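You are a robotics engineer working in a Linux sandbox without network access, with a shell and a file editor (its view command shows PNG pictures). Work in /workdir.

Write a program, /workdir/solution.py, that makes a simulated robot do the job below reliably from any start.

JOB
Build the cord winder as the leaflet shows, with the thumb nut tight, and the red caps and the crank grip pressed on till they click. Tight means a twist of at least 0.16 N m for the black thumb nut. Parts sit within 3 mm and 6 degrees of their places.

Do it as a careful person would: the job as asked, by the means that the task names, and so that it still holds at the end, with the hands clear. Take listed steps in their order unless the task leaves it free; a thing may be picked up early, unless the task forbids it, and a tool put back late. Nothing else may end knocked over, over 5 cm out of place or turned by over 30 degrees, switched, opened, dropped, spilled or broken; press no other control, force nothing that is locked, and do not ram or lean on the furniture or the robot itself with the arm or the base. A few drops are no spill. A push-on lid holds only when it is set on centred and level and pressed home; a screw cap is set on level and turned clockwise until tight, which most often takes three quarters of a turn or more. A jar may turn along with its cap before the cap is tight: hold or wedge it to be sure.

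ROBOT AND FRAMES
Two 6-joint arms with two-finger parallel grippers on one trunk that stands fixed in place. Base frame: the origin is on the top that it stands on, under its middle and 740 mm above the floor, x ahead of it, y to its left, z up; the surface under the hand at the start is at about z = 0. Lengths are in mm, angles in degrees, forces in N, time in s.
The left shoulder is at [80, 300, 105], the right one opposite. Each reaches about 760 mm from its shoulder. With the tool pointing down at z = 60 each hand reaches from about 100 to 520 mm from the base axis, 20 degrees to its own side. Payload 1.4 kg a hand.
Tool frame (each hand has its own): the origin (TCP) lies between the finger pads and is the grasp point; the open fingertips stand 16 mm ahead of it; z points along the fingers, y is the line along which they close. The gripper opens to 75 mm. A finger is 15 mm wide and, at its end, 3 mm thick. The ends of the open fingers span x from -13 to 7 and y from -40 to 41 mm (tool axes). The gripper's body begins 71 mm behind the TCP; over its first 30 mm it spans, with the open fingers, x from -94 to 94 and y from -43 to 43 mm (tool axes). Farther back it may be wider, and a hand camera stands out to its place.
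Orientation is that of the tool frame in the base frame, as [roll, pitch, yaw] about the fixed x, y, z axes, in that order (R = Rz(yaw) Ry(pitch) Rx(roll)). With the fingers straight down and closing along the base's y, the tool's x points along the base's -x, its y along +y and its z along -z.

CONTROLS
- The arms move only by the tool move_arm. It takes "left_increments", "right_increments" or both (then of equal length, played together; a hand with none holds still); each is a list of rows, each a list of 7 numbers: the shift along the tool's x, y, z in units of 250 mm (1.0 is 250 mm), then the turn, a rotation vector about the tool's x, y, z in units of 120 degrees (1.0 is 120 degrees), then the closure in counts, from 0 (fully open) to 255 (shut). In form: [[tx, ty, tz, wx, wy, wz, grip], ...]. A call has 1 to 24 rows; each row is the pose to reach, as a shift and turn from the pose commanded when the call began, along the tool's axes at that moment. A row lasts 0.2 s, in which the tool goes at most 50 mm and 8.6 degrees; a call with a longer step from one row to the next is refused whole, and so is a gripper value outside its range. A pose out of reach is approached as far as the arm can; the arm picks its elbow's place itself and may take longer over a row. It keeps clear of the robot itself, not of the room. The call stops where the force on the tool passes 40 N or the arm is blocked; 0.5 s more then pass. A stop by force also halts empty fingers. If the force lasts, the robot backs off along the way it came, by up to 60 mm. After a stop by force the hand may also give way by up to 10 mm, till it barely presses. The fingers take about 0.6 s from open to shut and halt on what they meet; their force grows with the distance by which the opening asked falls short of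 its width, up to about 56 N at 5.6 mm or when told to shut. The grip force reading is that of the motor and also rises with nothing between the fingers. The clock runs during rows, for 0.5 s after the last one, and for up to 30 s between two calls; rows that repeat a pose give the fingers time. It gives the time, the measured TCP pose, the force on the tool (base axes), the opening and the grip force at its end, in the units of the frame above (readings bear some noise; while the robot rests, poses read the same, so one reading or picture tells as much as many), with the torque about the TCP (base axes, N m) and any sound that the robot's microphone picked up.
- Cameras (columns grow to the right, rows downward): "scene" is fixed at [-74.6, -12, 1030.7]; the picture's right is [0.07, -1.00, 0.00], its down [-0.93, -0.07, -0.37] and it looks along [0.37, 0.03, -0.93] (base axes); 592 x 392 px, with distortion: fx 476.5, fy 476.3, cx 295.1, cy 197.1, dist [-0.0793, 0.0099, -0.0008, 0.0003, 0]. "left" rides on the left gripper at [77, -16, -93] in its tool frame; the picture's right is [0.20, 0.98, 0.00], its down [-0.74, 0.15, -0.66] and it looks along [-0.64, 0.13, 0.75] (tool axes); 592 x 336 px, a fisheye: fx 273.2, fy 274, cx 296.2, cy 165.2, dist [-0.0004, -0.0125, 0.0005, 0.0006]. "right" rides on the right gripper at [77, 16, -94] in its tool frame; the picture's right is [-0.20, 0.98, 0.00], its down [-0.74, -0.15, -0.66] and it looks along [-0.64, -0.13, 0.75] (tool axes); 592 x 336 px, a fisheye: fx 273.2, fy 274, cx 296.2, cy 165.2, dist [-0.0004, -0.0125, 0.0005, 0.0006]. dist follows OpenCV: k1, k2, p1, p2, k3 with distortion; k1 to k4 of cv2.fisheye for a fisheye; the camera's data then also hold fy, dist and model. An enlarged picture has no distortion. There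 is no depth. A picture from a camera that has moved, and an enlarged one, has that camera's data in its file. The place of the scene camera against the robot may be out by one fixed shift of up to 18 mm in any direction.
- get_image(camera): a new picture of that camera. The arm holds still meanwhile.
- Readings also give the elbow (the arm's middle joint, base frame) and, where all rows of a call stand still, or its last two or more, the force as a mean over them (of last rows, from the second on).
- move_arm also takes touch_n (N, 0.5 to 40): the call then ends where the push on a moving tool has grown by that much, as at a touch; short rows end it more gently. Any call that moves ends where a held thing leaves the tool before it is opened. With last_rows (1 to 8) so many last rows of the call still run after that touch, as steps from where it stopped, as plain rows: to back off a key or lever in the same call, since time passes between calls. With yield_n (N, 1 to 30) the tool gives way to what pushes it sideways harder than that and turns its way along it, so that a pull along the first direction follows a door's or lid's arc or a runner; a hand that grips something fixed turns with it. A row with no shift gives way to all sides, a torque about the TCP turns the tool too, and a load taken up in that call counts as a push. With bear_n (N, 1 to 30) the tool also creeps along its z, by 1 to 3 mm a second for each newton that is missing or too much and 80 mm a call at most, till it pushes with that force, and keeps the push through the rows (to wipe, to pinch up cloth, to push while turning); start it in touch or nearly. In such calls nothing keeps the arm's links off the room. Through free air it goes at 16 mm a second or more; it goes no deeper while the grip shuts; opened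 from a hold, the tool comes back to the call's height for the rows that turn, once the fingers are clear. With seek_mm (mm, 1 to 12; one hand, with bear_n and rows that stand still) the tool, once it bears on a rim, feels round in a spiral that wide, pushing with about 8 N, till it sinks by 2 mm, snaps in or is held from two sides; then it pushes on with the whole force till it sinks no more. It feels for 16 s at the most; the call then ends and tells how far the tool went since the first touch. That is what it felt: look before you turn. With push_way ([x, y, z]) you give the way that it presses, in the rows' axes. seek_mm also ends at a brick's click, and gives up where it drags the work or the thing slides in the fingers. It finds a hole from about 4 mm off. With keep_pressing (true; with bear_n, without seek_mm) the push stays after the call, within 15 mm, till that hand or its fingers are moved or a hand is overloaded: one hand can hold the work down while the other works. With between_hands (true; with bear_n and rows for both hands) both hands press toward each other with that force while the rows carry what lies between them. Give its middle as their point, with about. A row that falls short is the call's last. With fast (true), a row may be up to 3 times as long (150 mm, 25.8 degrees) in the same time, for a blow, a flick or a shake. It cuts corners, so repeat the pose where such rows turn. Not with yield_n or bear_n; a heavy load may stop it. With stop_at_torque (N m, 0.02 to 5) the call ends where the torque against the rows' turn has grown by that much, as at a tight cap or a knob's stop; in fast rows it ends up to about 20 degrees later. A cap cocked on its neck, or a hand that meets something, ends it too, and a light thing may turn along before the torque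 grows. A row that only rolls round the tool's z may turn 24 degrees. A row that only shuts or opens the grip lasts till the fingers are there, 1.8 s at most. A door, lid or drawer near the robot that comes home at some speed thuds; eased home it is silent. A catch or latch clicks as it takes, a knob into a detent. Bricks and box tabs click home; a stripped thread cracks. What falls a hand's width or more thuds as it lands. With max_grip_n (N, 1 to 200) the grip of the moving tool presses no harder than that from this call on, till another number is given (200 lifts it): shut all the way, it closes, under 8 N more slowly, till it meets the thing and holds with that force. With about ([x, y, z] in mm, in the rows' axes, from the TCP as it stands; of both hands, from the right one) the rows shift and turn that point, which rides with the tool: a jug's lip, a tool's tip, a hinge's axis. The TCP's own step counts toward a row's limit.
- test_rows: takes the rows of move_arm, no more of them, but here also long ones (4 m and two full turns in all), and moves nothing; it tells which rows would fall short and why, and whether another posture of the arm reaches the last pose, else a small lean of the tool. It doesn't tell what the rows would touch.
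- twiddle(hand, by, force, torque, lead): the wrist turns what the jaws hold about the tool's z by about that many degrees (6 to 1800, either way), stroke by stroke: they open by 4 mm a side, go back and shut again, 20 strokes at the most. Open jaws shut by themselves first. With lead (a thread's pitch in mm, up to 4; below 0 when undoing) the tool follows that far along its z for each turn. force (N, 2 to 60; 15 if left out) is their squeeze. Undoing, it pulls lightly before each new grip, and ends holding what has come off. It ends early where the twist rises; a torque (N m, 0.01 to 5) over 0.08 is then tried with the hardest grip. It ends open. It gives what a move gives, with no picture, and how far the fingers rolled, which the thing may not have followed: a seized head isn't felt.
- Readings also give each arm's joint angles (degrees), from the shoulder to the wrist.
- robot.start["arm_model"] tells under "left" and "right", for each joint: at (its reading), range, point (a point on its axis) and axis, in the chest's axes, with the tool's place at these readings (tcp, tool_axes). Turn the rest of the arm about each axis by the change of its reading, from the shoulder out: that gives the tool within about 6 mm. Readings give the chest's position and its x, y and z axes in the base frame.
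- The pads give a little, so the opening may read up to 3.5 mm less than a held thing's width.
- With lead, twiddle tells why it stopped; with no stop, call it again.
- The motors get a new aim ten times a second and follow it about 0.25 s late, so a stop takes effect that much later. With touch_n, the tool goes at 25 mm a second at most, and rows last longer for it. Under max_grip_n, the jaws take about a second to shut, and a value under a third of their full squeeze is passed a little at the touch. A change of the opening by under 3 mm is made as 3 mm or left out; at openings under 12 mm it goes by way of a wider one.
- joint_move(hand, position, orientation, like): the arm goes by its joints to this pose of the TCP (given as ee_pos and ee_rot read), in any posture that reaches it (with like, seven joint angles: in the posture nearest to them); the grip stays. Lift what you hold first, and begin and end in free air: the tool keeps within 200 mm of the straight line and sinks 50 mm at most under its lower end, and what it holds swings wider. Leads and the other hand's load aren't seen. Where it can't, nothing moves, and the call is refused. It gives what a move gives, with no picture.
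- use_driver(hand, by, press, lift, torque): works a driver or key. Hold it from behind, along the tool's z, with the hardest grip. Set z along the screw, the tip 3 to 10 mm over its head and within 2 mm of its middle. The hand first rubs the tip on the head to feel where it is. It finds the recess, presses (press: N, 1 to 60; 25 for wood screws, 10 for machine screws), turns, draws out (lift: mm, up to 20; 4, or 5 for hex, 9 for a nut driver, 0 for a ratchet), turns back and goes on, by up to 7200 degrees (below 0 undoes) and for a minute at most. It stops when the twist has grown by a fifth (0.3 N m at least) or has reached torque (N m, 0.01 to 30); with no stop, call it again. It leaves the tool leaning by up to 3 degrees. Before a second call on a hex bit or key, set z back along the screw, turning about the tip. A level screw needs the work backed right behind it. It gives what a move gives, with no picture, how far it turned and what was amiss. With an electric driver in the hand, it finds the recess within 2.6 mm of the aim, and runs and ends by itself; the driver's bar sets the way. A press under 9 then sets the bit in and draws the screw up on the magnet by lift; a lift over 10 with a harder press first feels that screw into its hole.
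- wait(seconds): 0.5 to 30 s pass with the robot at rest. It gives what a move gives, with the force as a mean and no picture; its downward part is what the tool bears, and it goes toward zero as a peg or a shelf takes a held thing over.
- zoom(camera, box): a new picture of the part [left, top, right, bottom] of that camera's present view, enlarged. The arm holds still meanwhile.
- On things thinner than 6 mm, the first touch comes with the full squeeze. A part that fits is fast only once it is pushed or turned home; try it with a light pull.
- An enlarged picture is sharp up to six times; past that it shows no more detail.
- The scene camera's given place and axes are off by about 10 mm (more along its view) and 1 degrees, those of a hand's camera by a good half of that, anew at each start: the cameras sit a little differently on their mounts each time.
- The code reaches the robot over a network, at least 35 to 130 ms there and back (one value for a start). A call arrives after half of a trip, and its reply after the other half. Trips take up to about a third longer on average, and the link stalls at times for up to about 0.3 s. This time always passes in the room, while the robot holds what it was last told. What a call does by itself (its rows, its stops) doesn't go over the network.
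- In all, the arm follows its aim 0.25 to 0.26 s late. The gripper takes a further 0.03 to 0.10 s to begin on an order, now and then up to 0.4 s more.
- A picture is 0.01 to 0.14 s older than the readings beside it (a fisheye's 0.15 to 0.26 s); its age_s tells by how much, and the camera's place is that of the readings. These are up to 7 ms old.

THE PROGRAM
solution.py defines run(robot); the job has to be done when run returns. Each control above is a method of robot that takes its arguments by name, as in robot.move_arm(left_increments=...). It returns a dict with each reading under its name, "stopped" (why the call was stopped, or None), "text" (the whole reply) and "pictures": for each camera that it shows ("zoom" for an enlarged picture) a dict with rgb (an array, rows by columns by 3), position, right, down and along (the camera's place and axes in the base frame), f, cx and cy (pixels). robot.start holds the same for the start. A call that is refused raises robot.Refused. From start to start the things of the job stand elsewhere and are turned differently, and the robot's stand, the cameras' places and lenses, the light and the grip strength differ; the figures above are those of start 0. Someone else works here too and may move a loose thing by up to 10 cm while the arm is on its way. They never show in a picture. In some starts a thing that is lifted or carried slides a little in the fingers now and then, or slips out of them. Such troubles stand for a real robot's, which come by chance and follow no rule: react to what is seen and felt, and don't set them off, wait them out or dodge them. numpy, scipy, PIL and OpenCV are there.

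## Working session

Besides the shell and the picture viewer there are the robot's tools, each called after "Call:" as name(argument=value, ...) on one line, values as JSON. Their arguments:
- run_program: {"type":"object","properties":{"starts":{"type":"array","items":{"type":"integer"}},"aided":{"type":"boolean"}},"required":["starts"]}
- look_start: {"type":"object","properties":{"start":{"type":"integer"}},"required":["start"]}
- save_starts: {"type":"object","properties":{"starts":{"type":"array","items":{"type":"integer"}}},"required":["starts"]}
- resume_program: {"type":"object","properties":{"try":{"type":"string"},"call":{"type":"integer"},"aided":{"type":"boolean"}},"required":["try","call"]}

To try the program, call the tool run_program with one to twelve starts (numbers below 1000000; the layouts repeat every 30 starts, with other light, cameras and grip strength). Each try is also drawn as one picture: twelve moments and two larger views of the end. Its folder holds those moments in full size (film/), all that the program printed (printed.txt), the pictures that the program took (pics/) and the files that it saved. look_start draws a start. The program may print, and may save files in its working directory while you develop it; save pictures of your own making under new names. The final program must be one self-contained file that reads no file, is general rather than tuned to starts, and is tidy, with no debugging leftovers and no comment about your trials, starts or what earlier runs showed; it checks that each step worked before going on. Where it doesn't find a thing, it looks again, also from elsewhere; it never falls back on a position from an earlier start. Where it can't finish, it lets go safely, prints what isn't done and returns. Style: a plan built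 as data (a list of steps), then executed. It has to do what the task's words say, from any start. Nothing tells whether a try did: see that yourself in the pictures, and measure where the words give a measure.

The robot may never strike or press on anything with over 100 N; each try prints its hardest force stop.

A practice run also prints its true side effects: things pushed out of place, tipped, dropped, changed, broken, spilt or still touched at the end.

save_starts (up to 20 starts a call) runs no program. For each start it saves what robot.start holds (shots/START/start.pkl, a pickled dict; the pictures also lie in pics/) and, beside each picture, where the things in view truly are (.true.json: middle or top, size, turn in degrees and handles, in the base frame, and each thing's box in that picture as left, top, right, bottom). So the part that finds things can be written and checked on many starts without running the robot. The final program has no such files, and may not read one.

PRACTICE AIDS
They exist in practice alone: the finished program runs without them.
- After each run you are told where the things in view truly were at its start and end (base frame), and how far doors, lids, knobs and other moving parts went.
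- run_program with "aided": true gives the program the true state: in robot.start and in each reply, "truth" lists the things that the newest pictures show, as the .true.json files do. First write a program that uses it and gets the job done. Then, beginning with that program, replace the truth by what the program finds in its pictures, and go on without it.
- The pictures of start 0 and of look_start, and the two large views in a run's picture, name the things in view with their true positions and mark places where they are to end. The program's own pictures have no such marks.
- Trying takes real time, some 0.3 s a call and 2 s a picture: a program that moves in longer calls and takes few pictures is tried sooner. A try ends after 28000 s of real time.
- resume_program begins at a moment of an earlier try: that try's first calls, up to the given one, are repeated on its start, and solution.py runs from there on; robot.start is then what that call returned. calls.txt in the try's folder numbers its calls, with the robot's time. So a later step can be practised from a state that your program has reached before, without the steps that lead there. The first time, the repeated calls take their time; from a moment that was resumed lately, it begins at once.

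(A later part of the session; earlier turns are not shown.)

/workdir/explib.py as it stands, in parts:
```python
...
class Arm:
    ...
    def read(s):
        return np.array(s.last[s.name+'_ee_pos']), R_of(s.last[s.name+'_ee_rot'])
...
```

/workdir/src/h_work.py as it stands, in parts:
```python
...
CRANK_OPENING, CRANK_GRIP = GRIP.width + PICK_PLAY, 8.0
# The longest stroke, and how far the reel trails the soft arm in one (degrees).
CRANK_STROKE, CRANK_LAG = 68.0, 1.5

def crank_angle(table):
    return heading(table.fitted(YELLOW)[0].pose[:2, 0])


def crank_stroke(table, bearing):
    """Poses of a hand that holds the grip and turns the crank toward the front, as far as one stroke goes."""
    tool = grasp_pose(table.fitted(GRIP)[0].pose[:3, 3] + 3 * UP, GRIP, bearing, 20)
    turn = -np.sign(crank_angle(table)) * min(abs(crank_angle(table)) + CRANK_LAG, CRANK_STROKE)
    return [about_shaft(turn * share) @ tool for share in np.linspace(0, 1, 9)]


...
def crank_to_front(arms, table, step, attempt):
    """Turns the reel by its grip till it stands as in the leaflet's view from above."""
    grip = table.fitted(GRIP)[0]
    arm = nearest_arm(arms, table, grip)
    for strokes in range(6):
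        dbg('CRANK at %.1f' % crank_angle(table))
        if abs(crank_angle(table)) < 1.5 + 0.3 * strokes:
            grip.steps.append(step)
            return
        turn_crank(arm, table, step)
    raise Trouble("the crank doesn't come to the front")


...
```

View /workdir/tmp/a.png

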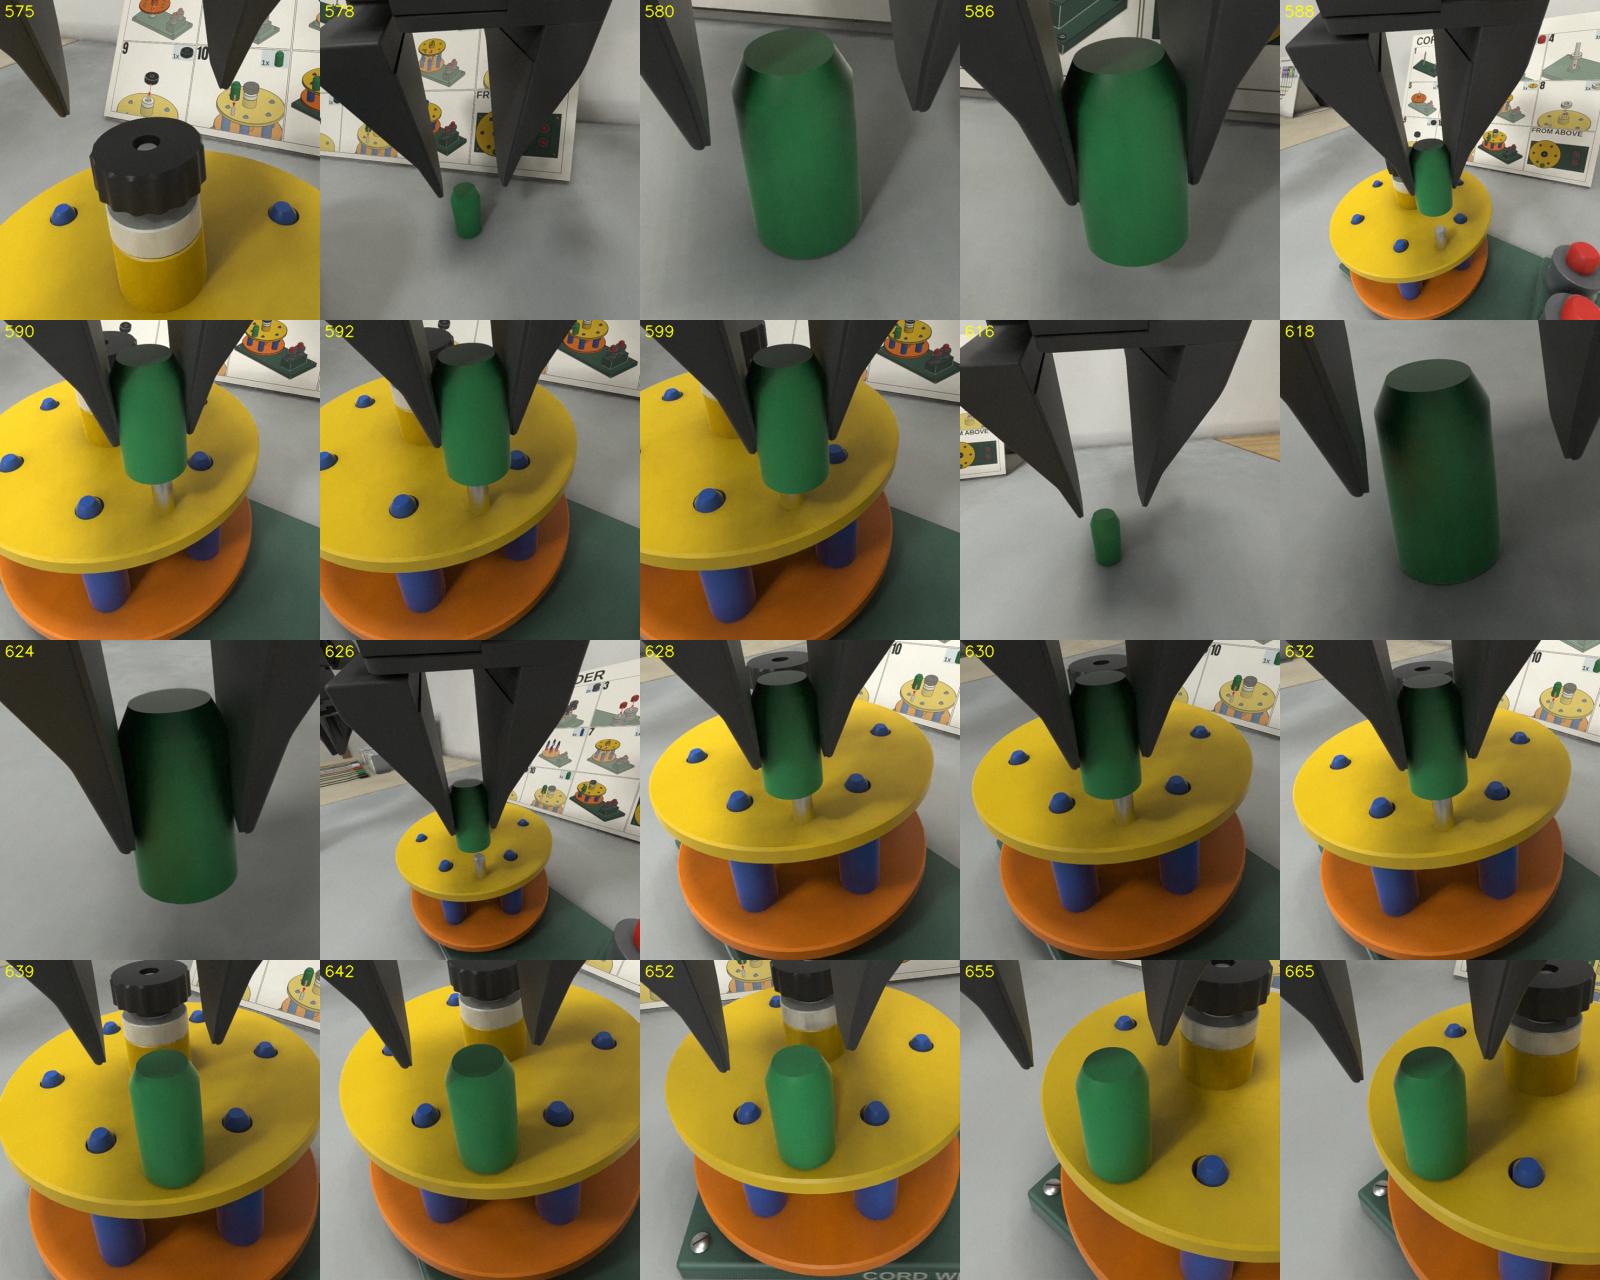

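```bash
cd /workdir && for d in runs/0{4,5}*; do l=$(grep -h "CRANK at" $d/printed.txt 2>/dev/null | sed 's/.*CRANK at //' | tr '\n' ' '); [ -n "$l" ] && echo "$(basename $d): $l"; done; cat src/d_arm.py
```

```text
# ------------------------------------------------------------------ one arm

# How far each joint trails its command while it slides (degrees).
JOINT_LAG = np.array([0.15, 0.45, 0.4, 0.3, 0.22, 0.2])
# The stiffness of each joint's servo (N m a radian).
JOINT_STIFFNESS = np.array([80, 80, 80, 11, 11, 11])
# How far a joint is sent back before a small move, so that it doesn't stick (degrees).
RUN_UP = 1.3
# How far the arm's calibration may go: its stand (shift, turn), joints 2 to 6, the hand (shift, turn)
# and the lean of its foot.
CALIBRATION_SPREAD = np.array([60, 60, 5, 20, 1, 1, 3, 3, 3, 1.5, 1.5, 2, 0.3, 0.3, 0.3, 0.4, 1.2])


class Trouble(Exception):
    """A step didn't work out; the text says what was seen or felt."""


class Arm:
    """Moves one arm in the working frame and takes pictures with its camera."""

    def __init__(self, robot, name):
        self.robot, self.name, self.side = robot, name, SIDES[name]
        self.reply, self.lens = robot.start, robot.start["pictures"][name]
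        self.aim, self.rest = self.reading(), self.joints
        self.bias, self.grip, self.heard = np.zeros(6), 0, ""
        camera = shift(*self.lens["position"])
        axes = np.array([self.lens[axis] for axis in ("right", "down", "along")]).T
        camera[:3, :3] = Rotation.from_matrix(axes).as_matrix()
        self.set_mount(inverse(self.aim) @ camera)
        self.grey = table_grey(self.lens["rgb"])
        self.set_calibration(np.zeros(len(CALIBRATION_SPREAD)))
        self.load = None

    def set_mount(self, mount):
        self.mount, self.solids = mount, PALM + camera_solids(mount)

    def set_calibration(self, values):
        self.calibration = values
        foot = np.array([60, 300 * self.side, 0])
        leaning = motion(np.radians([0, 0, 0, *values[15:], 0]), foot)
        self.stand = inverse(shift(*values[:3]) @ spin(2, values[3])) @ leaning
        self.foot = carry(self.stand, foot)[:2]
        self.offsets = np.r_[0, values[4:9]]
        self.hand = motion(np.r_[values[9:12], np.radians(values[12:15])], np.zeros(3))

    def correct(self, move, view):
        """Takes the arm, and the view that it has just taken, to be off by this move hereabouts."""
        self.stand = move @ self.stand
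        view.camera, view.hand = move @ view.camera, [body.moved(move) for body in view.hand]

    def reading(self):
        pose = shift(*self.reply[self.name + "_ee_pos"])
        pose[:3, :3] = Rotation.from_euler("xyz", self.reply[self.name + "_ee_rot"], degrees=True).as_matrix()
        return pose

    @property
    def joints(self):
        return solve_joints(self.side, self.reading())

    @property
    def opening(self):
        return self.reply[self.name + "_width"]

    @property
    def tool(self):
        return self.tool_at(self.joints)

    def tool_at(self, q):
        return self.stand @ links(self.side, q + self.offsets)[-1] @ self.hand

    def joints_for(self, tool):
        return solve_joints(self.side, inverse(self.stand) @ tool @ inverse(self.hand)) - self.offsets

    def bearing_to(self, point):
        """The direction in which the arm points when it reaches for the point."""
        return heading(point[:2] - self.foot)

    def reach_to(self, point):
        return np.linalg.norm(point[:2] - self.foot)

    def rows(self, poses):
        steps = [step_of(inverse(self.aim) @ pose, np.zeros(3)) for pose in poses]
        return {self.name + "_increments":
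                [[*(step[:3] / 250).tolist(), *(np.degrees(step[3:]) / 120).tolist(), self.grip] for step in steps]}

    def unfolded(self, joints):
        """Whether the arm keeps clear of itself at these joint angles, with some to spare."""
        poses = [links(self.side, q + [0, -1.5, 1.5, 0, 0, 0])[-1] for q in joints if q[2] > 122]
        return not poses or "fall short" not in self.robot.test_rows(**self.rows(poses))["text"]

    def command(self, path, **options):
        """Sends the joint angles of the path as rows. A stop on torque is told; any other is trouble."""
        poses = [links(self.side, q)[-1] for q in path]
        for first in range(0, len(poses), 24):
            self.reply = self.robot.move_arm(**self.rows(poses[first:first + 24]), **options)
            self.heard += str(self.reply.get("heard") or "")
            self.aim = poses[first:first + 24][-1]
            dbg('HEARD', self.reply["heard"]) if self.reply.get("heard") else None
            stopped = self.reply["stopped"] or ("out of reach" in self.reply["text"] and "out of reach")
            if stopped:
                dbg('STOPPED', stopped, self.opening, self.heard, self.tool[:3, 3], self.reply['text'] if 'reach' in stopped else '')
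                self.aim, self.rest = self.reading(), self.joints
                if "torque grew" in stopped:
                    return False
                raise Trouble(f"the {self.name} arm was stopped: {stopped}")
        return True

    def follow(self, waypoints, pace=30.0, free=True, **options):
        """Goes through joint waypoints by at most pace mm a row, making up for the joints' lag."""
        start = self.joints
        path, last = [], solve_joints(self.side, self.aim)
        for before, q in zip([start] + waypoints, waypoints):
            goal = q + self.bias + JOINT_LAG * np.clip((q - before) / 0.25, -1, 1)
            path += self.between(last, goal, pace)
            last = goal
        self.rest = waypoints[-1] + self.bias
        done = self.command(path + [last], **options)
        if done and free:
            moved = np.abs(waypoints[-1] - ([start] + waypoints)[-2]) > 0.8
            error = np.clip(waypoints[-1] - self.joints, -1.5, 1.5)
            self.bias = np.clip(self.bias + np.where(moved, 0.2, 0.05) * error, -0.7, 0.7)
        return done

    def relax(self):
        """Stops pushing: the aim comes back to where the arm is."""
        self.follow([self.joints], free=False)

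    def nudge(self, turns):
        """Turns some joints by small angles while the others stay."""
        self.rest = self.rest + turns
        goal = self.rest + JOINT_LAG * np.sign(turns)
        self.command([goal - RUN_UP * np.sign(turns)] * 3 + [goal] * 2)

    def plunge(self, point, depth):
        """Lowers a point that rides with the tool by a turn of the shoulder alone."""
        shoulder = np.eye(6)[1]
        start, self.rest = self.rest, self.rest - shoulder * depth / self.slopes(point)[2, 1]
        way = self.rest - start + shoulder * JOINT_LAG
        self.command([start + way * share for share in (0, 0.25, 0.45, 0.65, 0.85, 1, 1)])

    def push(self, point, force):
        """Sets the servos so that a point of the tool, which is in touch, pushes with this force (N)."""
        torques = force @ np.degrees(self.slopes(point)) / 1000
        goal = self.rest + np.degrees(torques / JOINT_STIFFNESS)
        self.command(self.between(solve_joints(self.side, self.aim), goal, 5.0) + [goal])

    def slopes(self, point):
        """How far a point that rides with the tool goes for a degree of each joint."""
        q, local = self.joints, carry(inverse(self.tool), point)
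        return np.array([carry(self.tool_at(q + turn), local) - point for turn in np.eye(6)]).T

    def between(self, first, last, pace):
        """Evenly spaced joint angles after first and up to last, no row longer than pace."""
        count = 1
        while True:
            path = [first + (last - first) * k / count for k in range(count + 1)]
            poses = [links(self.side, q)[-1] for q in path]
            steps = np.array([step_of(inverse(a) @ b, np.zeros(3)) for a, b in zip(poses, poses[1:])])
            longest = max(np.linalg.norm(steps[:, :3], axis=1).max() / pace,
                          np.degrees(np.linalg.norm(steps[:, 3:], axis=1).max()) / min(8.0, 2 + pace / 4))
            if longest <= 1:
                return path[1:]
            count = max(count + 1, int(count * longest))

    def line(self, goal, pace=10.0, free=True, **options):
        """Takes the tool straight to the goal."""
        start = self.tool
        step = step_of(goal @ inverse(start), start[:3, 3])
        count = int(max(np.linalg.norm(step[:3]) / 25, np.degrees(np.linalg.norm(step[3:])) / 8)) + 1
        waypoints = [self.joints_for(motion(step * k / count, start[:3, 3]) @ start) for k in range(1, count + 1)]
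        if min(map(joint_room, waypoints)) < -3:
            raise Trouble(f"the {self.name} arm can't reach that far")
        return self.follow(waypoints, pace, free, **options)

    def settle(self, goal, within, tries=4):
        """Goes to the goal and corrects till the tool is within so many mm of it."""
        for _ in range(tries):
            self.line(goal)
            if np.linalg.norm(self.tool[:3, 3] - goal[:3, 3]) < within:
                return

    def set_opening(self, opening, **options):
        self.grip = int(round(255 * (1 - np.clip(opening / FULL_OPENING, 0, 1))))
        self.command([solve_joints(self.side, self.aim)] * 2, **options)

    def grips(self, kind):
        return abs(self.opening + 1 - kind.width) < 3

    def pixels(self, points):
        """Where points of the working frame lie in the camera's plain picture."""
        local = carry(inverse(self.tool @ self.mount), np.atleast_2d(points))
        angle = np.minimum(np.arctan2(np.hypot(local[:, 0], local[:, 1]), local[:, 2]), 1.3)
        bent = angle * (1 + np.polyval([*self.lens["dist"][::-1], 0], angle ** 2))
        flat = unit(local[:, :2]) * bent[:, None]
        return flat * [self.lens["f"], self.lens["fy"]] + [self.lens["cx"], self.lens["cy"]]

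    def view(self, box):
        """An enlarged picture of the box."""
        reply = self.robot.zoom(camera=self.name, box=[float(edge) for edge in box])
        tool = self.tool
        hand = fingers(tool, self.opening) + [Body(PALM, tool)]
        return View(reply["pictures"]["zoom"], tool @ self.mount, hand, self.grey)

    def view_of(self, points, margin=8.0):
        """An enlarged picture that takes in the points, as far as the camera sees them."""
        size = np.array(self.lens["rgb"].shape[1::-1])
        pixels = np.clip(self.pixels(points), 0, size)
        low, high = pixels.min(0), pixels.max(0)
        half = np.clip((high - low).max() / 2 + margin, 45, size[1] / 2)
        middle = np.clip((low + high) / 2, half, size - half)
        return self.view(np.r_[middle - half, middle + half])

    def calibrate_camera(self):
        """Finds the camera's place on the hand from pictures of the fingers; tells whether it has."""
        views = []
        for opening in (FULL_OPENING, FULL_OPENING / 2):
            self.set_opening(opening)
            views.append(self.view((150, 70, 440, 336)))
        self.grey = table_grey(views[0].image)
        for view in views:
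            view.grey = self.grey
        tool, shots = self.tool, []
        for view in views:
            to_last = views[-1].camera @ inverse(view.camera)
            view.camera = views[-1].camera
            shots.append((view, [body.moved(to_last) for body in view.hand[:2]], []))
        fit = Fit(shots, views[-1].camera[:3, 3], [8, 8, 8, 0.5, 0.5, 0.5], (60, 45, 30, 20, 14, 10, 7))
        dbg('camera', self.name, 'q %.2f' % fit.quality)
        if fit.quality > 0.5:
            self.set_mount(inverse(fit.move @ tool) @ tool @ self.mount)
        return fit.quality > 0.5
```

```bash
cd /workdir && grep -l "CRANK at" runs/*/* 2>/dev/null | grep -v solution.py | head -50; ls runs | tail -70 | tr '\n' ' '; cat build.sh; cat final.sh
```

```text
runs/040_start127/out.txt
runs/051_start140/out.txt
runs/051_start141/out.txt
runs/051_start142/out.txt
runs/051_start143/out.txt
runs/051_start144/out.txt
runs/051_start145/out.txt
runs/051_start146/out.txt
runs/051_start147/out.txt
runs/051_start148/out.txt
039_start127 039_start128 040_start127 041_start20 041_start21 041_start22 041_start23 041_start24 041_start25 041_start26 041_start27 041_start28 041_start29 042_start20 043_start20 044_start21 045_start20 046_start20 047_start120 048_start120 049_start120 050_start120 051_start140 051_start141 051_start142 051_start143 051_start144 051_start145 051_start146 051_start147 051_start148 052_start160 052_start161 052_start162 052_start163 052_start164 052_start165 052_start166 052_start167 052_start168 052_start169 053_start170 053_start171 053_start172 053_start173 053_start174 053_start175 053_start176 053_start177 053_start178 054_start172 055_start179 055_start180 055_start181 055_start182 055_start183 055_start184 055_start185 055_start186 055_start187 056_start200 056_start201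 056_start202 056_start203 056_start204 056_start205 056_start206 056_start207 056_start208 056_start209 #!/bin/bash
# [STOP=n] [FROM=runs/x/state_NN.pkl] build.sh [extra files...]: library + extras + harness
cd /workdir && cat src/*.py "$@" harness.py > solution.py
echo "_STOP = ${STOP:-99}" >> solution.py
if [ -n "$FROM" ]; then echo "_STATE = '$(base64 -w0 $FROM)'" >> solution.py; python3 -c "import pickle;print('resume at call',pickle.load(open('$FROM','rb'))['n'])"; else echo "_STATE = None" >> solution.py; fi
python3 -m py_compile solution.py
#!/bin/bash
cd /workdir && cat src/*.py | grep -v '^ *dbg(' > solution.py && python3 -m py_compile solution.py && python3 lint.py
```

```bash
cd /workdir && for d in runs/051*; do echo "$(basename $d): $(grep -h 'CRANK at\|cranked' $d/out.txt | sed 's/.*CRANK at/AT/; s/.*cranked/ cr/' | cut -c1-60 | tr '\n' ' ')"; done; for d in runs/052* runs/056*; do echo "$d $(tail -1 $d/calls.txt)"; done; grep -A40 "CRANK at" runs/051_start140/out.txt | cut -c1-200 | head -60
```

```text
051_start140: AT 118.9  cr 21.4 [ 1.59 -1.18 -1.78] -0.8494537410145426 F [-1.0, -2 AT 53.5  cr 21.4 [-0.96 -0.72 -0.99] -0.12491919333274382 F [-1.7, - AT 0.2 
051_start141: AT 60.3  cr 21.6 [-1.94 -1.92  0.  ] -0.13898325238702114 F [-2.1, - AT 0.7 
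051_start142: AT 63.0  cr 21.4 [-1.39 -1.23 -0.71] -0.5199252539404426 F [-1.7, -3 AT 0.9 
051_start143: AT 2.9  cr 21.6 [-0.66 -1.43 -0.33] -0.1589407150769091 F [-1.6, -2 AT 0.2 
051_start144: AT 60.4  cr 21.4 [-1.25 -0.84 -0.62] -0.22470120942202243 F [0.0, -2 AT -0.1 
051_start145: AT -0.5 
051_start146: AT 60.2  cr 21.4 [-0.88 -1.07 -0.84] -0.3776743339346922 F [-1.1, -3 AT 0.3 
051_start147: AT 61.6  cr 21.4 [-1.02 -1.42 -0.74] -0.2293191409039821 F [-2.3, -3 AT 0.9 
051_start148: AT 61.3  cr 21.4 [-1.92 -1.14 -1.16] -0.8410101314576792 F [-0.2, -1 AT -0.1 
runs/052_start160 548 866.2 s move_arm
runs/052_start161 583 914.4 s move_arm
runs/052_start162 564 909.4 s move_arm
runs/052_start163 583 909.4 s move_arm
runs/052_start164 603 925.6 s move_arm
runs/052_start165 454 567.3 s move_arm
runs/052_start166 589 862.0 s move_arm
runs/052_start167 618 967.0 s move_arm
runs/052_start168 578 914.9 s move_arm
runs/052_start169 553 870.1 s move_arm
runs/056_start200 584 892.5 s move_arm
runs/056_start201 615 919.4 s move_arm
runs/056_start202 583 935.9 s move_arm
runs/056_start203 572 924.9 s move_arm
runs/056_start204 563 859.4 s move_arm
runs/056_start205 582 869.7 s move_arm
runs/056_start206 666 1050.8 s move_arm
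runs/056_start207 589 938.9 s move_arm
runs/056_start208 598 900.5 s move_arm
runs/056_start209 583 921.0 s move_arm
[569 886] CRANK at 118.9
[572 889] fixture q 0.74 n 471 [-0.6  -0.13  1.01] [-0.01  0.43  0.18]
[572 889]    reel q 0.78 [-0.22  0.19 -0.27] [-0.2  -0.26 -0.31] rough 0
[572 889] SEATED crank to the front q 0.90 -0.0
[578 902] cranked 21.4 [ 1.59 -1.18 -1.78] -0.8494537410145426 F [-1.0, -2.9, -0.4]
[582 906] fixture q 0.69 n 567 [-0.31 -0.38  0.27] [ 0.31 -0.28  0.09]
[582 906]    reel q 0.66 [ 0.29  0.34 -0.15] [ 0.12  0.26 -1.06] rough 4
[582 906] SEATED crank to the front q 0.84 +0.0
[582 906] CRANK at 53.5
[585 910] fixture q 0.83 n 495 [-0.74 -0.01  0.05] [-0.07  0.11 -0.03]
[585 910]    reel q 0.79 [-0.06 -0.05  0.07] [-0.02 -0.04  0.19] rough 1
[585 910] SEATED crank to the front q 0.91 -0.1
[589 920] cranked 21.4 [-0.96 -0.72 -0.99] -0.12491919333274382 F [-1.7, -2.9, -0.1]
[593 924] fixture q 0.82 n 578 [ 0.4   0.55 -0.19] [ 0.15 -0.18 -0.35]
[593 924]    reel q 0.79 [-0.04 -0.03  0.07] [-0.02  0.09 -0.52] rough 2
[593 924] SEATED crank to the front q 0.89 +0.1
[593 924] CRANK at 0.2
[594 929] real time 1081.7764375209808
```

```bash
cd /workdir && python3 - <<'E'
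p='src/h_work.py'; s=open(p).read()
s=s.replace('''# The longest stroke, and how far the reel trails the soft arm in one (degrees).
CRANK_STROKE, CRANK_LAG = 68.0, 1.5''','''# The longest stroke, and how far the reel trails the soft arm in a long one (degrees).
CRANK_STROKE, CRANK_LAG = 68.0, 1.5''')
s=s.replace('''    turn = -np.sign(crank_angle(table)) * min(abs(crank_angle(table)) + CRANK_LAG, CRANK_STROKE)
''','''    lag = np.clip(crank_angle(table) / 3, -CRANK_LAG, CRANK_LAG)
    turn = -np.clip(crank_angle(table) + lag, -CRANK_STROKE, CRANK_STROKE)
''')
s=s.replace('abs(crank_angle(table)) < 1.5 + 0.3 * strokes','abs(crank_angle(table)) < 1.3 + 0.1 * strokes')
open(p,'w').write(s)
E
diff -r old/src_v10 src; ./final.sh; wc -l solution.py
```

```text
diff -r old/src_v10/h_work.py src/h_work.py
660c660
< # The longest stroke, and how far the reel trails the soft arm in one (degrees).
---
> # The longest stroke, and how far the reel trails the soft arm in a long one (degrees).
671c671,672
<     turn = -np.sign(crank_angle(table)) * min(abs(crank_angle(table)) + CRANK_LAG, CRANK_STROKE)
---
>     lag = np.clip(crank_angle(table) / 3, -CRANK_LAG, CRANK_LAG)
>     turn = -np.clip(crank_angle(table) + lag, -CRANK_STROKE, CRANK_STROKE)
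706c707
<         if abs(crank_angle(table)) < 1.5 + 0.3 * strokes:
---
>         if abs(crank_angle(table)) < 1.3 + 0.1 * strokes:
2277 lines
unused globals []
unused attrs set()
unused locals pegs_upright {'attempt'}
unused locals tighten {'attempt'}
unused locals crank_to_front {'attempt'}
unused locals mask {'weight'}
2277 solution.py
```

Call:
run_program(starts=[210,211,212,213,214,215,216,217,218,219])

```text
start 210: the program ran to its end; ended at 840 s after 558 calls; force stops 0; side effects: none; picture: runs/057_start210/film.png
truly, at the start (base frame, mm): orange disc middle [220.0, 218.0, 16.0], turned -95.0 degrees; yellow disc middle [274.0, -310.0, 14.0], turned -92.0 degrees; white ring middle [504.0, 40.0, 5.0], turned -77.0 degrees; white ring middle [461.0, -28.0, 5.0], turned -55.0 degrees; blue peg middle [336.0, 276.0, 31.0], turned -78.0 degrees; blue peg middle [398.0, 213.0, 31.0], turned -121.0 degrees; blue peg middle [463.0, 133.0, 31.0], turned -80.0 degrees; blue peg middle [529.0, 298.0, 31.0], turned -121.0 degrees; blue peg middle [468.0, 241.0, 31.0], turned -53.0 degrees; blue peg middle [410.0, 148.0, 31.0], turned -58.0 degrees; grey roller middle [446.0, -265.0, 15.0], turned -83.0 degrees; grey roller middle [469.0, -324.0, 15.0], turned -93.0 degrees; black thumb nut middle [450.0, -116.0, 9.0], turned -111.0 degrees; green crank grip middle [506.0, -93.0, 20.0], turned -108.0 degrees; red cap middle [415.0, -338.0, 8.0], turned -60.0 degrees; red cap middle [530.0, -189.0, 8.0], turned -108.0 degrees
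truly, at the end (base frame, mm): orange disc middle [333.0, -5.0, 46.0], turned -150.0 degrees; yellow disc middle [333.0, -5.0, 102.0], turned -91.0 degrees; white ring middle [333.0, -5.0, 121.0], turned -155.0 degrees; white ring middle [333.0, -5.0, 25.0], turned -42.0 degrees; blue peg middle [333.0, -57.0, 69.0], turned -140.0 degrees; blue peg middle [288.0, -31.0, 69.0], turned 132.0 degrees; blue peg middle [378.0, 21.0, 69.0], turned -139.0 degrees; blue peg middle [333.0, 47.0, 69.0], turned 147.0 degrees; blue peg middle [288.0, 21.0, 69.0], turned -161.0 degrees; blue peg middle [378.0, -31.0, 69.0], turned -165.0 degrees; grey roller middle [354.0, -145.0, 61.0], turned -60.0 degrees; grey roller middle [312.0, -145.0, 61.0], turned -77.0 degrees; black thumb nut middle [333.0, -5.0, 136.0], turned -118.0 degrees; green crank grip middle [273.0, -4.0, 116.0], turned -148.0 degrees; red cap middle [354.0, -145.0, 85.0], turned -26.0 degrees; red cap middle [312.0, -145.0, 85.0], turned -89.0 degrees
The cord winder is built.

start 211: the program ran to its end; ended at 870 s after 584 calls; force stops 0; side effects: none; picture: runs/057_start211/film.png
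truly, at the start (base frame, mm): orange disc middle [265.0, 194.0, 16.0], turned -121.0 degrees; yellow disc middle [295.0, -356.0, 14.0], turned -118.0 degrees; white ring middle [453.0, 38.0, 5.0], turned -93.0 degrees; white ring middle [487.0, -32.0, 5.0], turned -94.0 degrees; blue peg middle [434.0, 299.0, 31.0], turned -120.0 degrees; blue peg middle [445.0, 181.0, 31.0], turned -87.0 degrees; blue peg middle [451.0, 97.0, 31.0], turned -126.0 degrees; blue peg middle [408.0, 223.0, 31.0], turned -111.0 degrees; blue peg middle [402.0, 137.0, 31.0], turned -61.0 degrees; blue peg middle [498.0, 124.0, 31.0], turned -111.0 degrees; grey roller middle [466.0, -229.0, 15.0], turned -112.0 degrees; grey roller middle [466.0, -291.0, 15.0], turned -100.0 degrees; black thumb nut middle [452.0, -87.0, 9.0], turned -75.0 degrees; green crank grip middle [426.0, -172.0, 20.0], turned -86.0 degrees; red cap middle [466.0, -176.0, 8.0], turned -117.0 degrees; red cap middle [525.0, -324.0, 8.0], turned -124.0 degrees
truly, at the end (base frame, mm): orange disc middle [333.0, -5.0, 46.0], turned -151.0 degrees; yellow disc middle [333.0, -5.0, 102.0], turned -91.0 degrees; white ring middle [333.0, -5.0, 25.0], turned -86.0 degrees; white ring middle [333.0, -5.0, 121.0], turned -89.0 degrees; blue peg middle [332.0, -57.0, 69.0], turned 170.0 degrees; blue peg middle [288.0, -30.0, 69.0], turned -123.0 degrees; blue peg middle [335.0, 47.0, 69.0], turned -120.0 degrees; blue peg middle [378.0, -32.0, 69.0], turned -105.0 degrees; blue peg middle [379.0, 20.0, 69.0], turned -107.0 degrees; blue peg middle [289.0, 22.0, 69.0], turned -116.0 degrees; grey roller middle [312.0, -145.0, 61.0], turned -111.0 degrees; grey roller middle [354.0, -145.0, 61.0], turned -75.0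 degrees; black thumb nut middle [333.0, -5.0, 136.0], turned -93.0 degrees; green crank grip middle [273.0, -3.0, 116.0], turned -49.0 degrees; red cap middle [354.0, -145.0, 85.0], turned -107.0 degrees; red cap middle [312.0, -145.0, 85.0], turned -91.0 degrees
The cord winder is built.

start 212: the program ran to its end; ended at 884 s after 583 calls; force stops 0; side effects: none; picture: runs/057_start212/film.png
truly, at the start (base frame, mm): orange disc middle [251.0, 225.0, 16.0], turned -124.0 degrees; yellow disc middle [229.0, -284.0, 14.0], turned -117.0 degrees; white ring middle [498.0, 31.0, 5.0], turned -93.0 degrees; white ring middle [443.0, 12.0, 5.0], turned -56.0 degrees; blue peg middle [388.0, 246.0, 31.0], turned -112.0 degrees; blue peg middle [402.0, 109.0, 31.0], turned -86.0 degrees; blue peg middle [518.0, 84.0, 31.0], turned -78.0 degrees; blue peg middle [455.0, 307.0, 31.0], turned -102.0 degrees; blue peg middle [466.0, 238.0, 31.0], turned -52.0 degrees; blue peg middle [404.0, 160.0, 31.0], turned -93.0 degrees; grey roller middle [382.0, -270.0, 15.0], turned -54.0 degrees; grey roller middle [400.0, -378.0, 15.0], turned -78.0 degrees; black thumb nut middle [438.0, -112.0, 9.0], turned -90.0 degrees; green crank grip middle [522.0, -39.0, 20.0], turned -66.0 degrees; red cap middle [579.0, -236.0, 8.0], turned -103.0 degrees; red cap middle [457.0, -293.0, 8.0], turned -78.0 degrees
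truly, at the end (base frame, mm): orange disc middle [333.0, -5.0, 46.0], turned 152.0 degrees; yellow disc middle [333.0, -5.0, 102.0], turned -90.0 degrees; white ring middle [333.0, -5.0, 121.0], turned -156.0 degrees; white ring middle [333.0, -5.0, 25.0], turned -67.0 degrees; blue peg middle [334.0, -57.0, 69.0], turned -168.0 degrees; blue peg middle [379.0, -29.0, 69.0], turned 172.0 degrees; blue peg middle [332.0, 47.0, 69.0], turned -143.0 degrees; blue peg middle [287.0, 20.0, 69.0], turned 144.0 degrees; blue peg middle [377.0, 22.0, 69.0], turned -126.0 degrees; blue peg middle [289.0, -32.0, 69.0], turned 168.0 degrees; grey roller middle [354.0, -145.0, 61.0], turned -30.0 degrees; grey roller middle [312.0, -145.0, 61.0], turned -54.0 degrees; black thumb nut middle [333.0, -5.0, 136.0], turned -83.0 degrees; green crank grip middle [273.0, -5.0, 116.0], turned -112.0 degrees; red cap middle [312.0, -145.0, 85.0], turned -103.0 degrees; red cap middle [354.0, -145.0, 85.0], turned -50.0 degrees
The cord winder is built.

start 213: the program ran to its end; ended at 916 s after 594 calls; force stops 0; side effects: none; picture: runs/057_start213/film.png
truly, at the start (base frame, mm): orange disc middle [305.0, 232.0, 16.0], turned -71.0 degrees; yellow disc middle [264.0, -313.0, 14.0], turned -104.0 degrees; white ring middle [505.0, 41.0, 5.0], turned -77.0 degrees; white ring middle [459.0, -36.0, 5.0], turned -69.0 degrees; blue peg middle [445.0, 257.0, 31.0], turned -69.0 degrees; blue peg middle [464.0, 182.0, 31.0], turned -79.0 degrees; blue peg middle [353.0, 108.0, 31.0], turned -89.0 degrees; blue peg middle [435.0, 315.0, 31.0], turned -118.0 degrees; blue peg middle [449.0, 140.0, 31.0], turned -120.0 degrees; blue peg middle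 [490.0, 143.0, 31.0], turned -79.0 degrees; grey roller middle [404.0, -234.0, 15.0], turned -107.0 degrees; grey roller middle [574.0, -259.0, 15.0], turned -58.0 degrees; black thumb nut middle [489.0, -100.0, 9.0], turned -56.0 degrees; green crank grip middle [506.0, -31.0, 20.0], turned -94.0 degrees; red cap middle [451.0, -171.0, 8.0], turned -114.0 degrees; red cap middle [519.0, -336.0, 8.0], turned -86.0 degrees
truly, at the end (base frame, mm): orange disc middle [333.0, -5.0, 46.0], turned -149.0 degrees; yellow disc middle [333.0, -5.0, 102.0], turned -90.0 degrees; white ring middle [333.0, -5.0, 121.0], turned -158.0 degrees; white ring middle [333.0, -5.0, 25.0], turned -64.0 degrees; blue peg middle [378.0, -30.0, 69.0], turned 165.0 degrees; blue peg middle [377.0, 22.0, 69.0], turned -136.0 degrees; blue peg middle [334.0, -57.0, 69.0], turned -123.0 degrees; blue peg middle [288.0, -31.0, 69.0], turned 117.0 degrees; blue peg middle [288.0, 21.0, 69.0], turned 156.0 degrees; blue peg middle [332.0, 47.0, 69.0], turned -153.0 degrees; grey roller middle [354.0, -145.0, 61.0], turned -89.0 degrees; grey roller middle [312.0, -145.0, 61.0], turned -51.0 degrees; black thumb nut middle [333.0, -5.0, 136.0], turned -61.0 degrees; green crank grip middle [273.0, -4.0, 116.0], turned -154.0 degrees; red cap middle [354.0, -145.0, 85.0], turned -106.0 degrees; red cap middle [312.0, -145.0, 85.0], turned -49.0 degrees
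The cord winder is built.

start 214: the program ran to its end; ended at 926 s after 594 calls; force stops 0; side effects: none; picture: runs/057_start214/film.png
truly, at the start (base frame, mm): orange disc middle [197.0, 175.0, 16.0], turned -97.0 degrees; yellow disc middle [294.0, -293.0, 14.0], turned -108.0 degrees; white ring middle [449.0, 38.0, 5.0], turned -81.0 degrees; white ring middle [488.0, -32.0, 5.0], turned -126.0 degrees; blue peg middle [365.0, 146.0, 31.0], turned -65.0 degrees; blue peg middle [418.0, 227.0, 31.0], turned -90.0 degrees; blue peg middle [404.0, 117.0, 31.0], turned -87.0 degrees; blue peg middle [520.0, 272.0, 31.0], turned -85.0 degrees; blue peg middle [511.0, 232.0, 31.0], turned -124.0 degrees; blue peg middle [473.0, 156.0, 31.0], turned -58.0 degrees; grey roller middle [523.0, -128.0, 15.0], turned -54.0 degrees; grey roller middle [464.0, -265.0, 15.0], turned -77.0 degrees; black thumb nut middle [461.0, -102.0, 9.0], turned -66.0 degrees; green crank grip middle [466.0, -184.0, 20.0], turned -95.0 degrees; red cap middle [550.0, -269.0, 8.0], turned -96.0 degrees; red cap middle [555.0, -231.0, 8.0], turned -104.0 degrees
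truly, at the end (base frame, mm): orange disc middle [333.0, -5.0, 46.0], turned -151.0 degrees; yellow disc middle [333.0, -5.0, 102.0], turned -91.0 degrees; white ring middle [333.0, -5.0, 25.0], turned -97.0 degrees; white ring middle [333.0, -5.0, 121.0], turned -121.0 degrees; blue peg middle [378.0, -32.0, 69.0], turned -38.0 degrees; blue peg middle [332.0, -57.0, 69.0], turned -141.0 degrees; blue peg middle [379.0, 20.0, 69.0], turned -131.0 degrees; blue peg middle [289.0, 22.0, 69.0], turned -112.0 degrees; blue peg middle [335.0, 47.0, 69.0], turned -138.0 degrees; blue peg middle [288.0, -30.0, 69.0], turned -93.0 degrees; grey roller middle [312.0, -145.0, 61.0], turned -63.0 degrees; grey roller middle [354.0, -145.0, 61.0], turned -54.0 degrees; black thumb nut middle [333.0, -5.0, 136.0], turned -75.0 degrees; green crank grip middle [273.0, -4.0, 116.0], turned -50.0 degrees; red cap middle [354.0, -145.0, 85.0], turned -21.0 degrees; red cap middle [312.0, -145.0, 85.0], turned -80.0 degrees
The cord winder is built.

start 215: the program ran to its end; ended at 951 s after 605 calls; force stops 0; side effects: none; picture: runs/057_start215/film.png
truly, at the start (base frame, mm): orange disc middle [197.0, 149.0, 16.0], turned -118.0 degrees; yellow disc middle [225.0, -338.0, 14.0], turned -115.0 degrees; white ring middle [441.0, 75.0, 5.0], turned -109.0 degrees; white ring middle [461.0, 21.0, 5.0], turned -77.0 degrees; blue peg middle [398.0, 163.0, 31.0], turned -69.0 degrees; blue peg middle [514.0, 26.0, 31.0], turned -83.0 degrees; blue peg middle [432.0, 270.0, 31.0], turned -63.0 degrees; blue peg middle [461.0, 163.0, 31.0], turned -78.0 degrees; blue peg middle [400.0, 212.0, 31.0], turned -118.0 degrees; grey roller middle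 [461.0, -226.0, 15.0], turned -90.0 degrees; grey roller middle [375.0, -350.0, 15.0], turned -103.0 degrees; black thumb nut middle [474.0, -84.0, 9.0], turned -111.0 degrees; green crank grip middle [395.0, -260.0, 20.0], turned -103.0 degrees; red cap middle [540.0, -247.0, 8.0], turned -120.0 degrees; red cap middle [425.0, -392.0, 8.0], turned -53.0 degrees; leaflet middle [672.0, -57.0, 133.0], turned -90.0 degrees
truly, at the end (base frame, mm): orange disc middle [333.0, -5.0, 46.0], turned -149.0 degrees; yellow disc middle [333.0, -5.0, 102.0], turned -90.0 degrees; white ring middle [332.0, -5.0, 25.0], turned -130.0 degrees; white ring middle [333.0, -5.0, 121.0], turned -114.0 degrees; blue peg middle [377.0, 22.0, 69.0], turned -169.0 degrees; blue peg middle [288.0, -32.0, 69.0], turned -172.0 degrees; blue peg middle [332.0, 47.0, 69.0], turned 156.0 degrees; blue peg middle [378.0, -30.0, 69.0], turned 177.0 degrees; blue peg middle [287.0, 20.0, 69.0], turned -168.0 degrees; blue peg middle [334.0, -57.0, 69.0], turned -170.0 degrees; grey roller middle [312.0, -145.0, 61.0], turned -79.0 degrees; grey roller middle [354.0, -145.0, 61.0], turned -68.0 degrees; black thumb nut middle [333.0, -5.0, 136.0], turned -121.0 degrees; green crank grip middle [273.0, -5.0, 116.0], turned -131.0 degrees; red cap middle [312.0, -145.0, 85.0], turned -96.0 degrees; red cap middle [354.0, -145.0, 85.0], turned -15.0 degrees
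The cord winder is built.

start 216: the program ran to its end; ended at 850 s after 570 calls; force stops 0; side effects: none; picture: runs/057_start216/film.png
truly, at the start (base frame, mm): orange disc middle [276.0, 236.0, 16.0], turned -72.0 degrees; yellow disc middle [312.0, -354.0, 14.0], turned -82.0 degrees; white ring middle [475.0, 44.0, 5.0], turned -81.0 degrees; white ring middle [492.0, -15.0, 5.0], turned -76.0 degrees; blue peg middle [436.0, 245.0, 31.0], turned -95.0 degrees; blue peg middle [412.0, 202.0, 31.0], turned -74.0 degrees; blue peg middle [374.0, 106.0, 31.0], turned -116.0 degrees; blue peg middle [402.0, 330.0, 31.0], turned -100.0 degrees; blue peg middle [469.0, 127.0, 31.0], turned -84.0 degrees; blue peg middle [514.0, 92.0, 31.0], turned -69.0 degrees; grey roller middle [443.0, -234.0, 15.0], turned -109.0 degrees; grey roller middle [573.0, -203.0, 15.0], turned -66.0 degrees; black thumb nut middle [466.0, -84.0, 9.0], turned -121.0 degrees; green crank grip middle [454.0, -176.0, 20.0], turned -117.0 degrees; red cap middle [443.0, -325.0, 8.0], turned -76.0 degrees; red cap middle [511.0, -226.0, 8.0], turned -68.0 degrees
truly, at the end (base frame, mm): orange disc middle [333.0, -5.0, 46.0], turned -149.0 degrees; yellow disc middle [333.0, -5.0, 102.0], turned -90.0 degrees; white ring middle [333.0, -5.0, 25.0], turned -111.0 degrees; white ring middle [333.0, -5.0, 121.0], turned -130.0 degrees; blue peg middle [287.0, 20.0, 69.0], turned 169.0 degrees; blue peg middle [378.0, -31.0, 69.0], turned 170.0 degrees; blue peg middle [288.0, -32.0, 69.0], turned 156.0 degrees; blue peg middle [334.0, -57.0, 69.0], turned -167.0 degrees; blue peg middle [377.0, 21.0, 69.0], turned -142.0 degrees; blue peg middle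 [332.0, 47.0, 69.0], turned -133.0 degrees; grey roller middle [354.0, -145.0, 61.0], turned -90.0 degrees; grey roller middle [312.0, -145.0, 61.0], turned -83.0 degrees; black thumb nut middle [333.0, -5.0, 136.0], turned -122.0 degrees; green crank grip middle [273.0, -5.0, 116.0], turned -147.0 degrees; red cap middle [354.0, -145.0, 85.0], turned -43.0 degrees; red cap middle [312.0, -145.0, 85.0], turned -45.0 degrees
The cord winder is built.

start 217: the program ran to its end; ended at 924 s after 607 calls; force stops 0; side effects: none; picture: runs/057_start217/film.png
truly, at the start (base frame, mm): orange disc middle [230.0, 218.0, 16.0], turned -119.0 degrees; yellow disc middle [254.0, -323.0, 14.0], turned -57.0 degrees; white ring middle [463.0, 82.0, 5.0], turned -100.0 degrees; white ring middle [438.0, 28.0, 5.0], turned -69.0 degrees; blue peg middle [382.0, 240.0, 31.0], turned -80.0 degrees; blue peg middle [377.0, 185.0, 31.0], turned -121.0 degrees; blue peg middle [366.0, 125.0, 31.0], turned -86.0 degrees; blue peg middle [550.0, 237.0, 31.0], turned -79.0 degrees; blue peg middle [508.0, 226.0, 31.0], turned -86.0 degrees; blue peg middle [450.0, 133.0, 31.0], turned -91.0 degrees; grey roller middle [406.0, -243.0, 15.0], turned -126.0 degrees; grey roller middle [438.0, -314.0, 15.0], turned -113.0 degrees; black thumb nut middle [480.0, -76.0, 9.0], turned -100.0 degrees; green crank grip middle [464.0, -126.0, 20.0], turned -90.0 degrees; red cap middle [480.0, -244.0, 8.0], turned -58.0 degrees; red cap middle [385.0, -305.0, 8.0], turned -105.0 degrees
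truly, at the end (base frame, mm): orange disc middle [333.0, -5.0, 46.0], turned 90.0 degrees; yellow disc middle [333.0, -5.0, 102.0], turned -91.0 degrees; white ring middle [333.0, -5.0, 121.0], turned 115.0 degrees; white ring middle [333.0, -5.0, 25.0], turned -89.0 degrees; blue peg middle [288.0, -31.0, 69.0], turned 164.0 degrees; blue peg middle [288.0, 21.0, 69.0], turned 76.0 degrees; blue peg middle [333.0, -57.0, 69.0], turned 112.0 degrees; blue peg middle [378.0, 21.0, 69.0], turned 75.0 degrees; blue peg middle [378.0, -31.0, 69.0], turned 138.0 degrees; blue peg middle [333.0, 47.0, 69.0], turned 114.0 degrees; grey roller middle [354.0, -145.0, 61.0], turned -107.0 degrees; grey roller middle [312.0, -145.0, 61.0], turned -99.0 degrees; black thumb nut middle [333.0, -5.0, 136.0], turned -111.0 degrees; green crank grip middle [273.0, -4.0, 116.0], turned 140.0 degrees; red cap middle [312.0, -145.0, 85.0], turned -34.0 degrees; red cap middle [354.0, -145.0, 85.0], turned -77.0 degrees
The cord winder is built.

start 218: the program ran to its end; ended at 875 s after 572 calls; force stops 0; side effects: none; picture: runs/057_start218/film.png
truly, at the start (base frame, mm): orange disc middle [223.0, 208.0, 16.0], turned -108.0 degrees; yellow disc middle [239.0, -339.0, 14.0], turned -114.0 degrees; white ring middle [487.0, 38.0, 5.0], turned -104.0 degrees; white ring middle [432.0, 6.0, 5.0], turned -89.0 degrees; blue peg middle [362.0, 251.0, 31.0], turned -119.0 degrees; blue peg middle [431.0, 195.0, 31.0], turned -100.0 degrees; blue peg middle [450.0, 97.0, 31.0], turned -59.0 degrees; blue peg middle [434.0, 154.0, 31.0], turned -111.0 degrees; blue peg middle [490.0, 206.0, 31.0], turned -116.0 degrees; blue peg middle [517.0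, 85.0, 31.0], turned -98.0 degrees; grey roller middle [464.0, -233.0, 15.0], turned -115.0 degrees; grey roller middle [388.0, -335.0, 15.0], turned -88.0 degrees; black thumb nut middle [459.0, -85.0, 9.0], turned -113.0 degrees; green crank grip middle [496.0, -177.0, 20.0], turned -64.0 degrees; red cap middle [471.0, -305.0, 8.0], turned -83.0 degrees; red cap middle [520.0, -324.0, 8.0], turned -99.0 degrees
truly, at the end (base frame, mm): orange disc middle [333.0, -5.0, 46.0], turned 151.0 degrees; yellow disc middle [333.0, -5.0, 102.0], turned -91.0 degrees; white ring middle [333.0, -5.0, 121.0], turned 179.0 degrees; white ring middle [333.0, -5.0, 25.0], turned -102.0 degrees; blue peg middle [334.0, -57.0, 69.0], turned -174.0 degrees; blue peg middle [289.0, -31.0, 69.0], turned 146.0 degrees; blue peg middle [288.0, 21.0, 69.0], turned -145.0 degrees; blue peg middle [379.0, -31.0, 69.0], turned 139.0 degrees; blue peg middle [378.0, 21.0, 69.0], turned 175.0 degrees; blue peg middle [333.0, 47.0, 69.0], turned -162.0 degrees; grey roller middle [312.0, -145.0, 61.0], turned -113.0 degrees; grey roller middle [354.0, -145.0, 61.0], turned -54.0 degrees; black thumb nut middle [333.0, -5.0, 136.0], turned -117.0 degrees; green crank grip middle [273.0, -4.0, 116.0], turned -92.0 degrees; red cap middle [354.0, -145.0, 85.0], turned -53.0 degrees; red cap middle [312.0, -145.0, 85.0], turned -67.0 degrees
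The cord winder is built.

start 219: the program ran to its end; ended at 868 s after 580 calls; force stops 0; side effects: none; picture: runs/057_start219/film.png
truly, at the start (base frame, mm): orange disc middle [261.0, 163.0, 16.0], turned -83.0 degrees; yellow disc middle [237.0, -284.0, 14.0], turned -96.0 degrees; white ring middle [462.0, 89.0, 5.0], turned -81.0 degrees; white ring middle [480.0, -39.0, 5.0], turned -106.0 degrees; blue peg middle [379.0, 230.0, 31.0], turned -68.0 degrees; blue peg middle [515.0, 86.0, 31.0], turned -108.0 degrees; blue peg middle [416.0, 147.0, 31.0], turned -57.0 degrees; blue peg middle [516.0, 297.0, 31.0], turned -86.0 degrees; blue peg middle [434.0, 229.0, 31.0], turned -123.0 degrees; blue peg middle [532.0, 149.0, 31.0], turned -71.0 degrees; grey roller middle [441.0, -237.0, 15.0], turned -95.0 degrees; grey roller middle [382.0, -246.0, 15.0], turned -101.0 degrees; black thumb nut middle [466.0, -96.0, 9.0], turned -69.0 degrees; green crank grip middle [530.0, -68.0, 20.0], turned -104.0 degrees; red cap middle [391.0, -320.0, 8.0], turned -84.0 degrees; red cap middle [509.0, -301.0, 8.0], turned -80.0 degrees
truly, at the end (base frame, mm): orange disc middle [333.0, -5.0, 46.0], turned -149.0 degrees; yellow disc middle [333.0, -5.0, 102.0], turned -91.0 degrees; white ring middle [333.0, -5.0, 25.0], turned -118.0 degrees; white ring middle [333.0, -5.0, 121.0], turned -172.0 degrees; blue peg middle [333.0, -56.0, 69.0], turned -120.0 degrees; blue peg middle [332.0, 47.0, 69.0], turned -172.0 degrees; blue peg middle [378.0, -30.0, 69.0], turned -165.0 degrees; blue peg middle [288.0, 21.0, 69.0], turned 164.0 degrees; blue peg middle [288.0, -31.0, 69.0], turned 118.0 degrees; blue peg middle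 [378.0, 22.0, 69.0], turned -135.0 degrees; grey roller middle [312.0, -145.0, 61.0], turned -94.0 degrees; grey roller middle [354.0, -145.0, 61.0], turned -78.0 degrees; black thumb nut middle [333.0, -5.0, 136.0], turned -78.0 degrees; green crank grip middle [273.0, -4.0, 116.0], turned -146.0 degrees; red cap middle [354.0, -145.0, 85.0], turned -52.0 degrees; red cap middle [312.0, -145.0, 85.0], turned -47.0 degrees
The cord winder is built.
```

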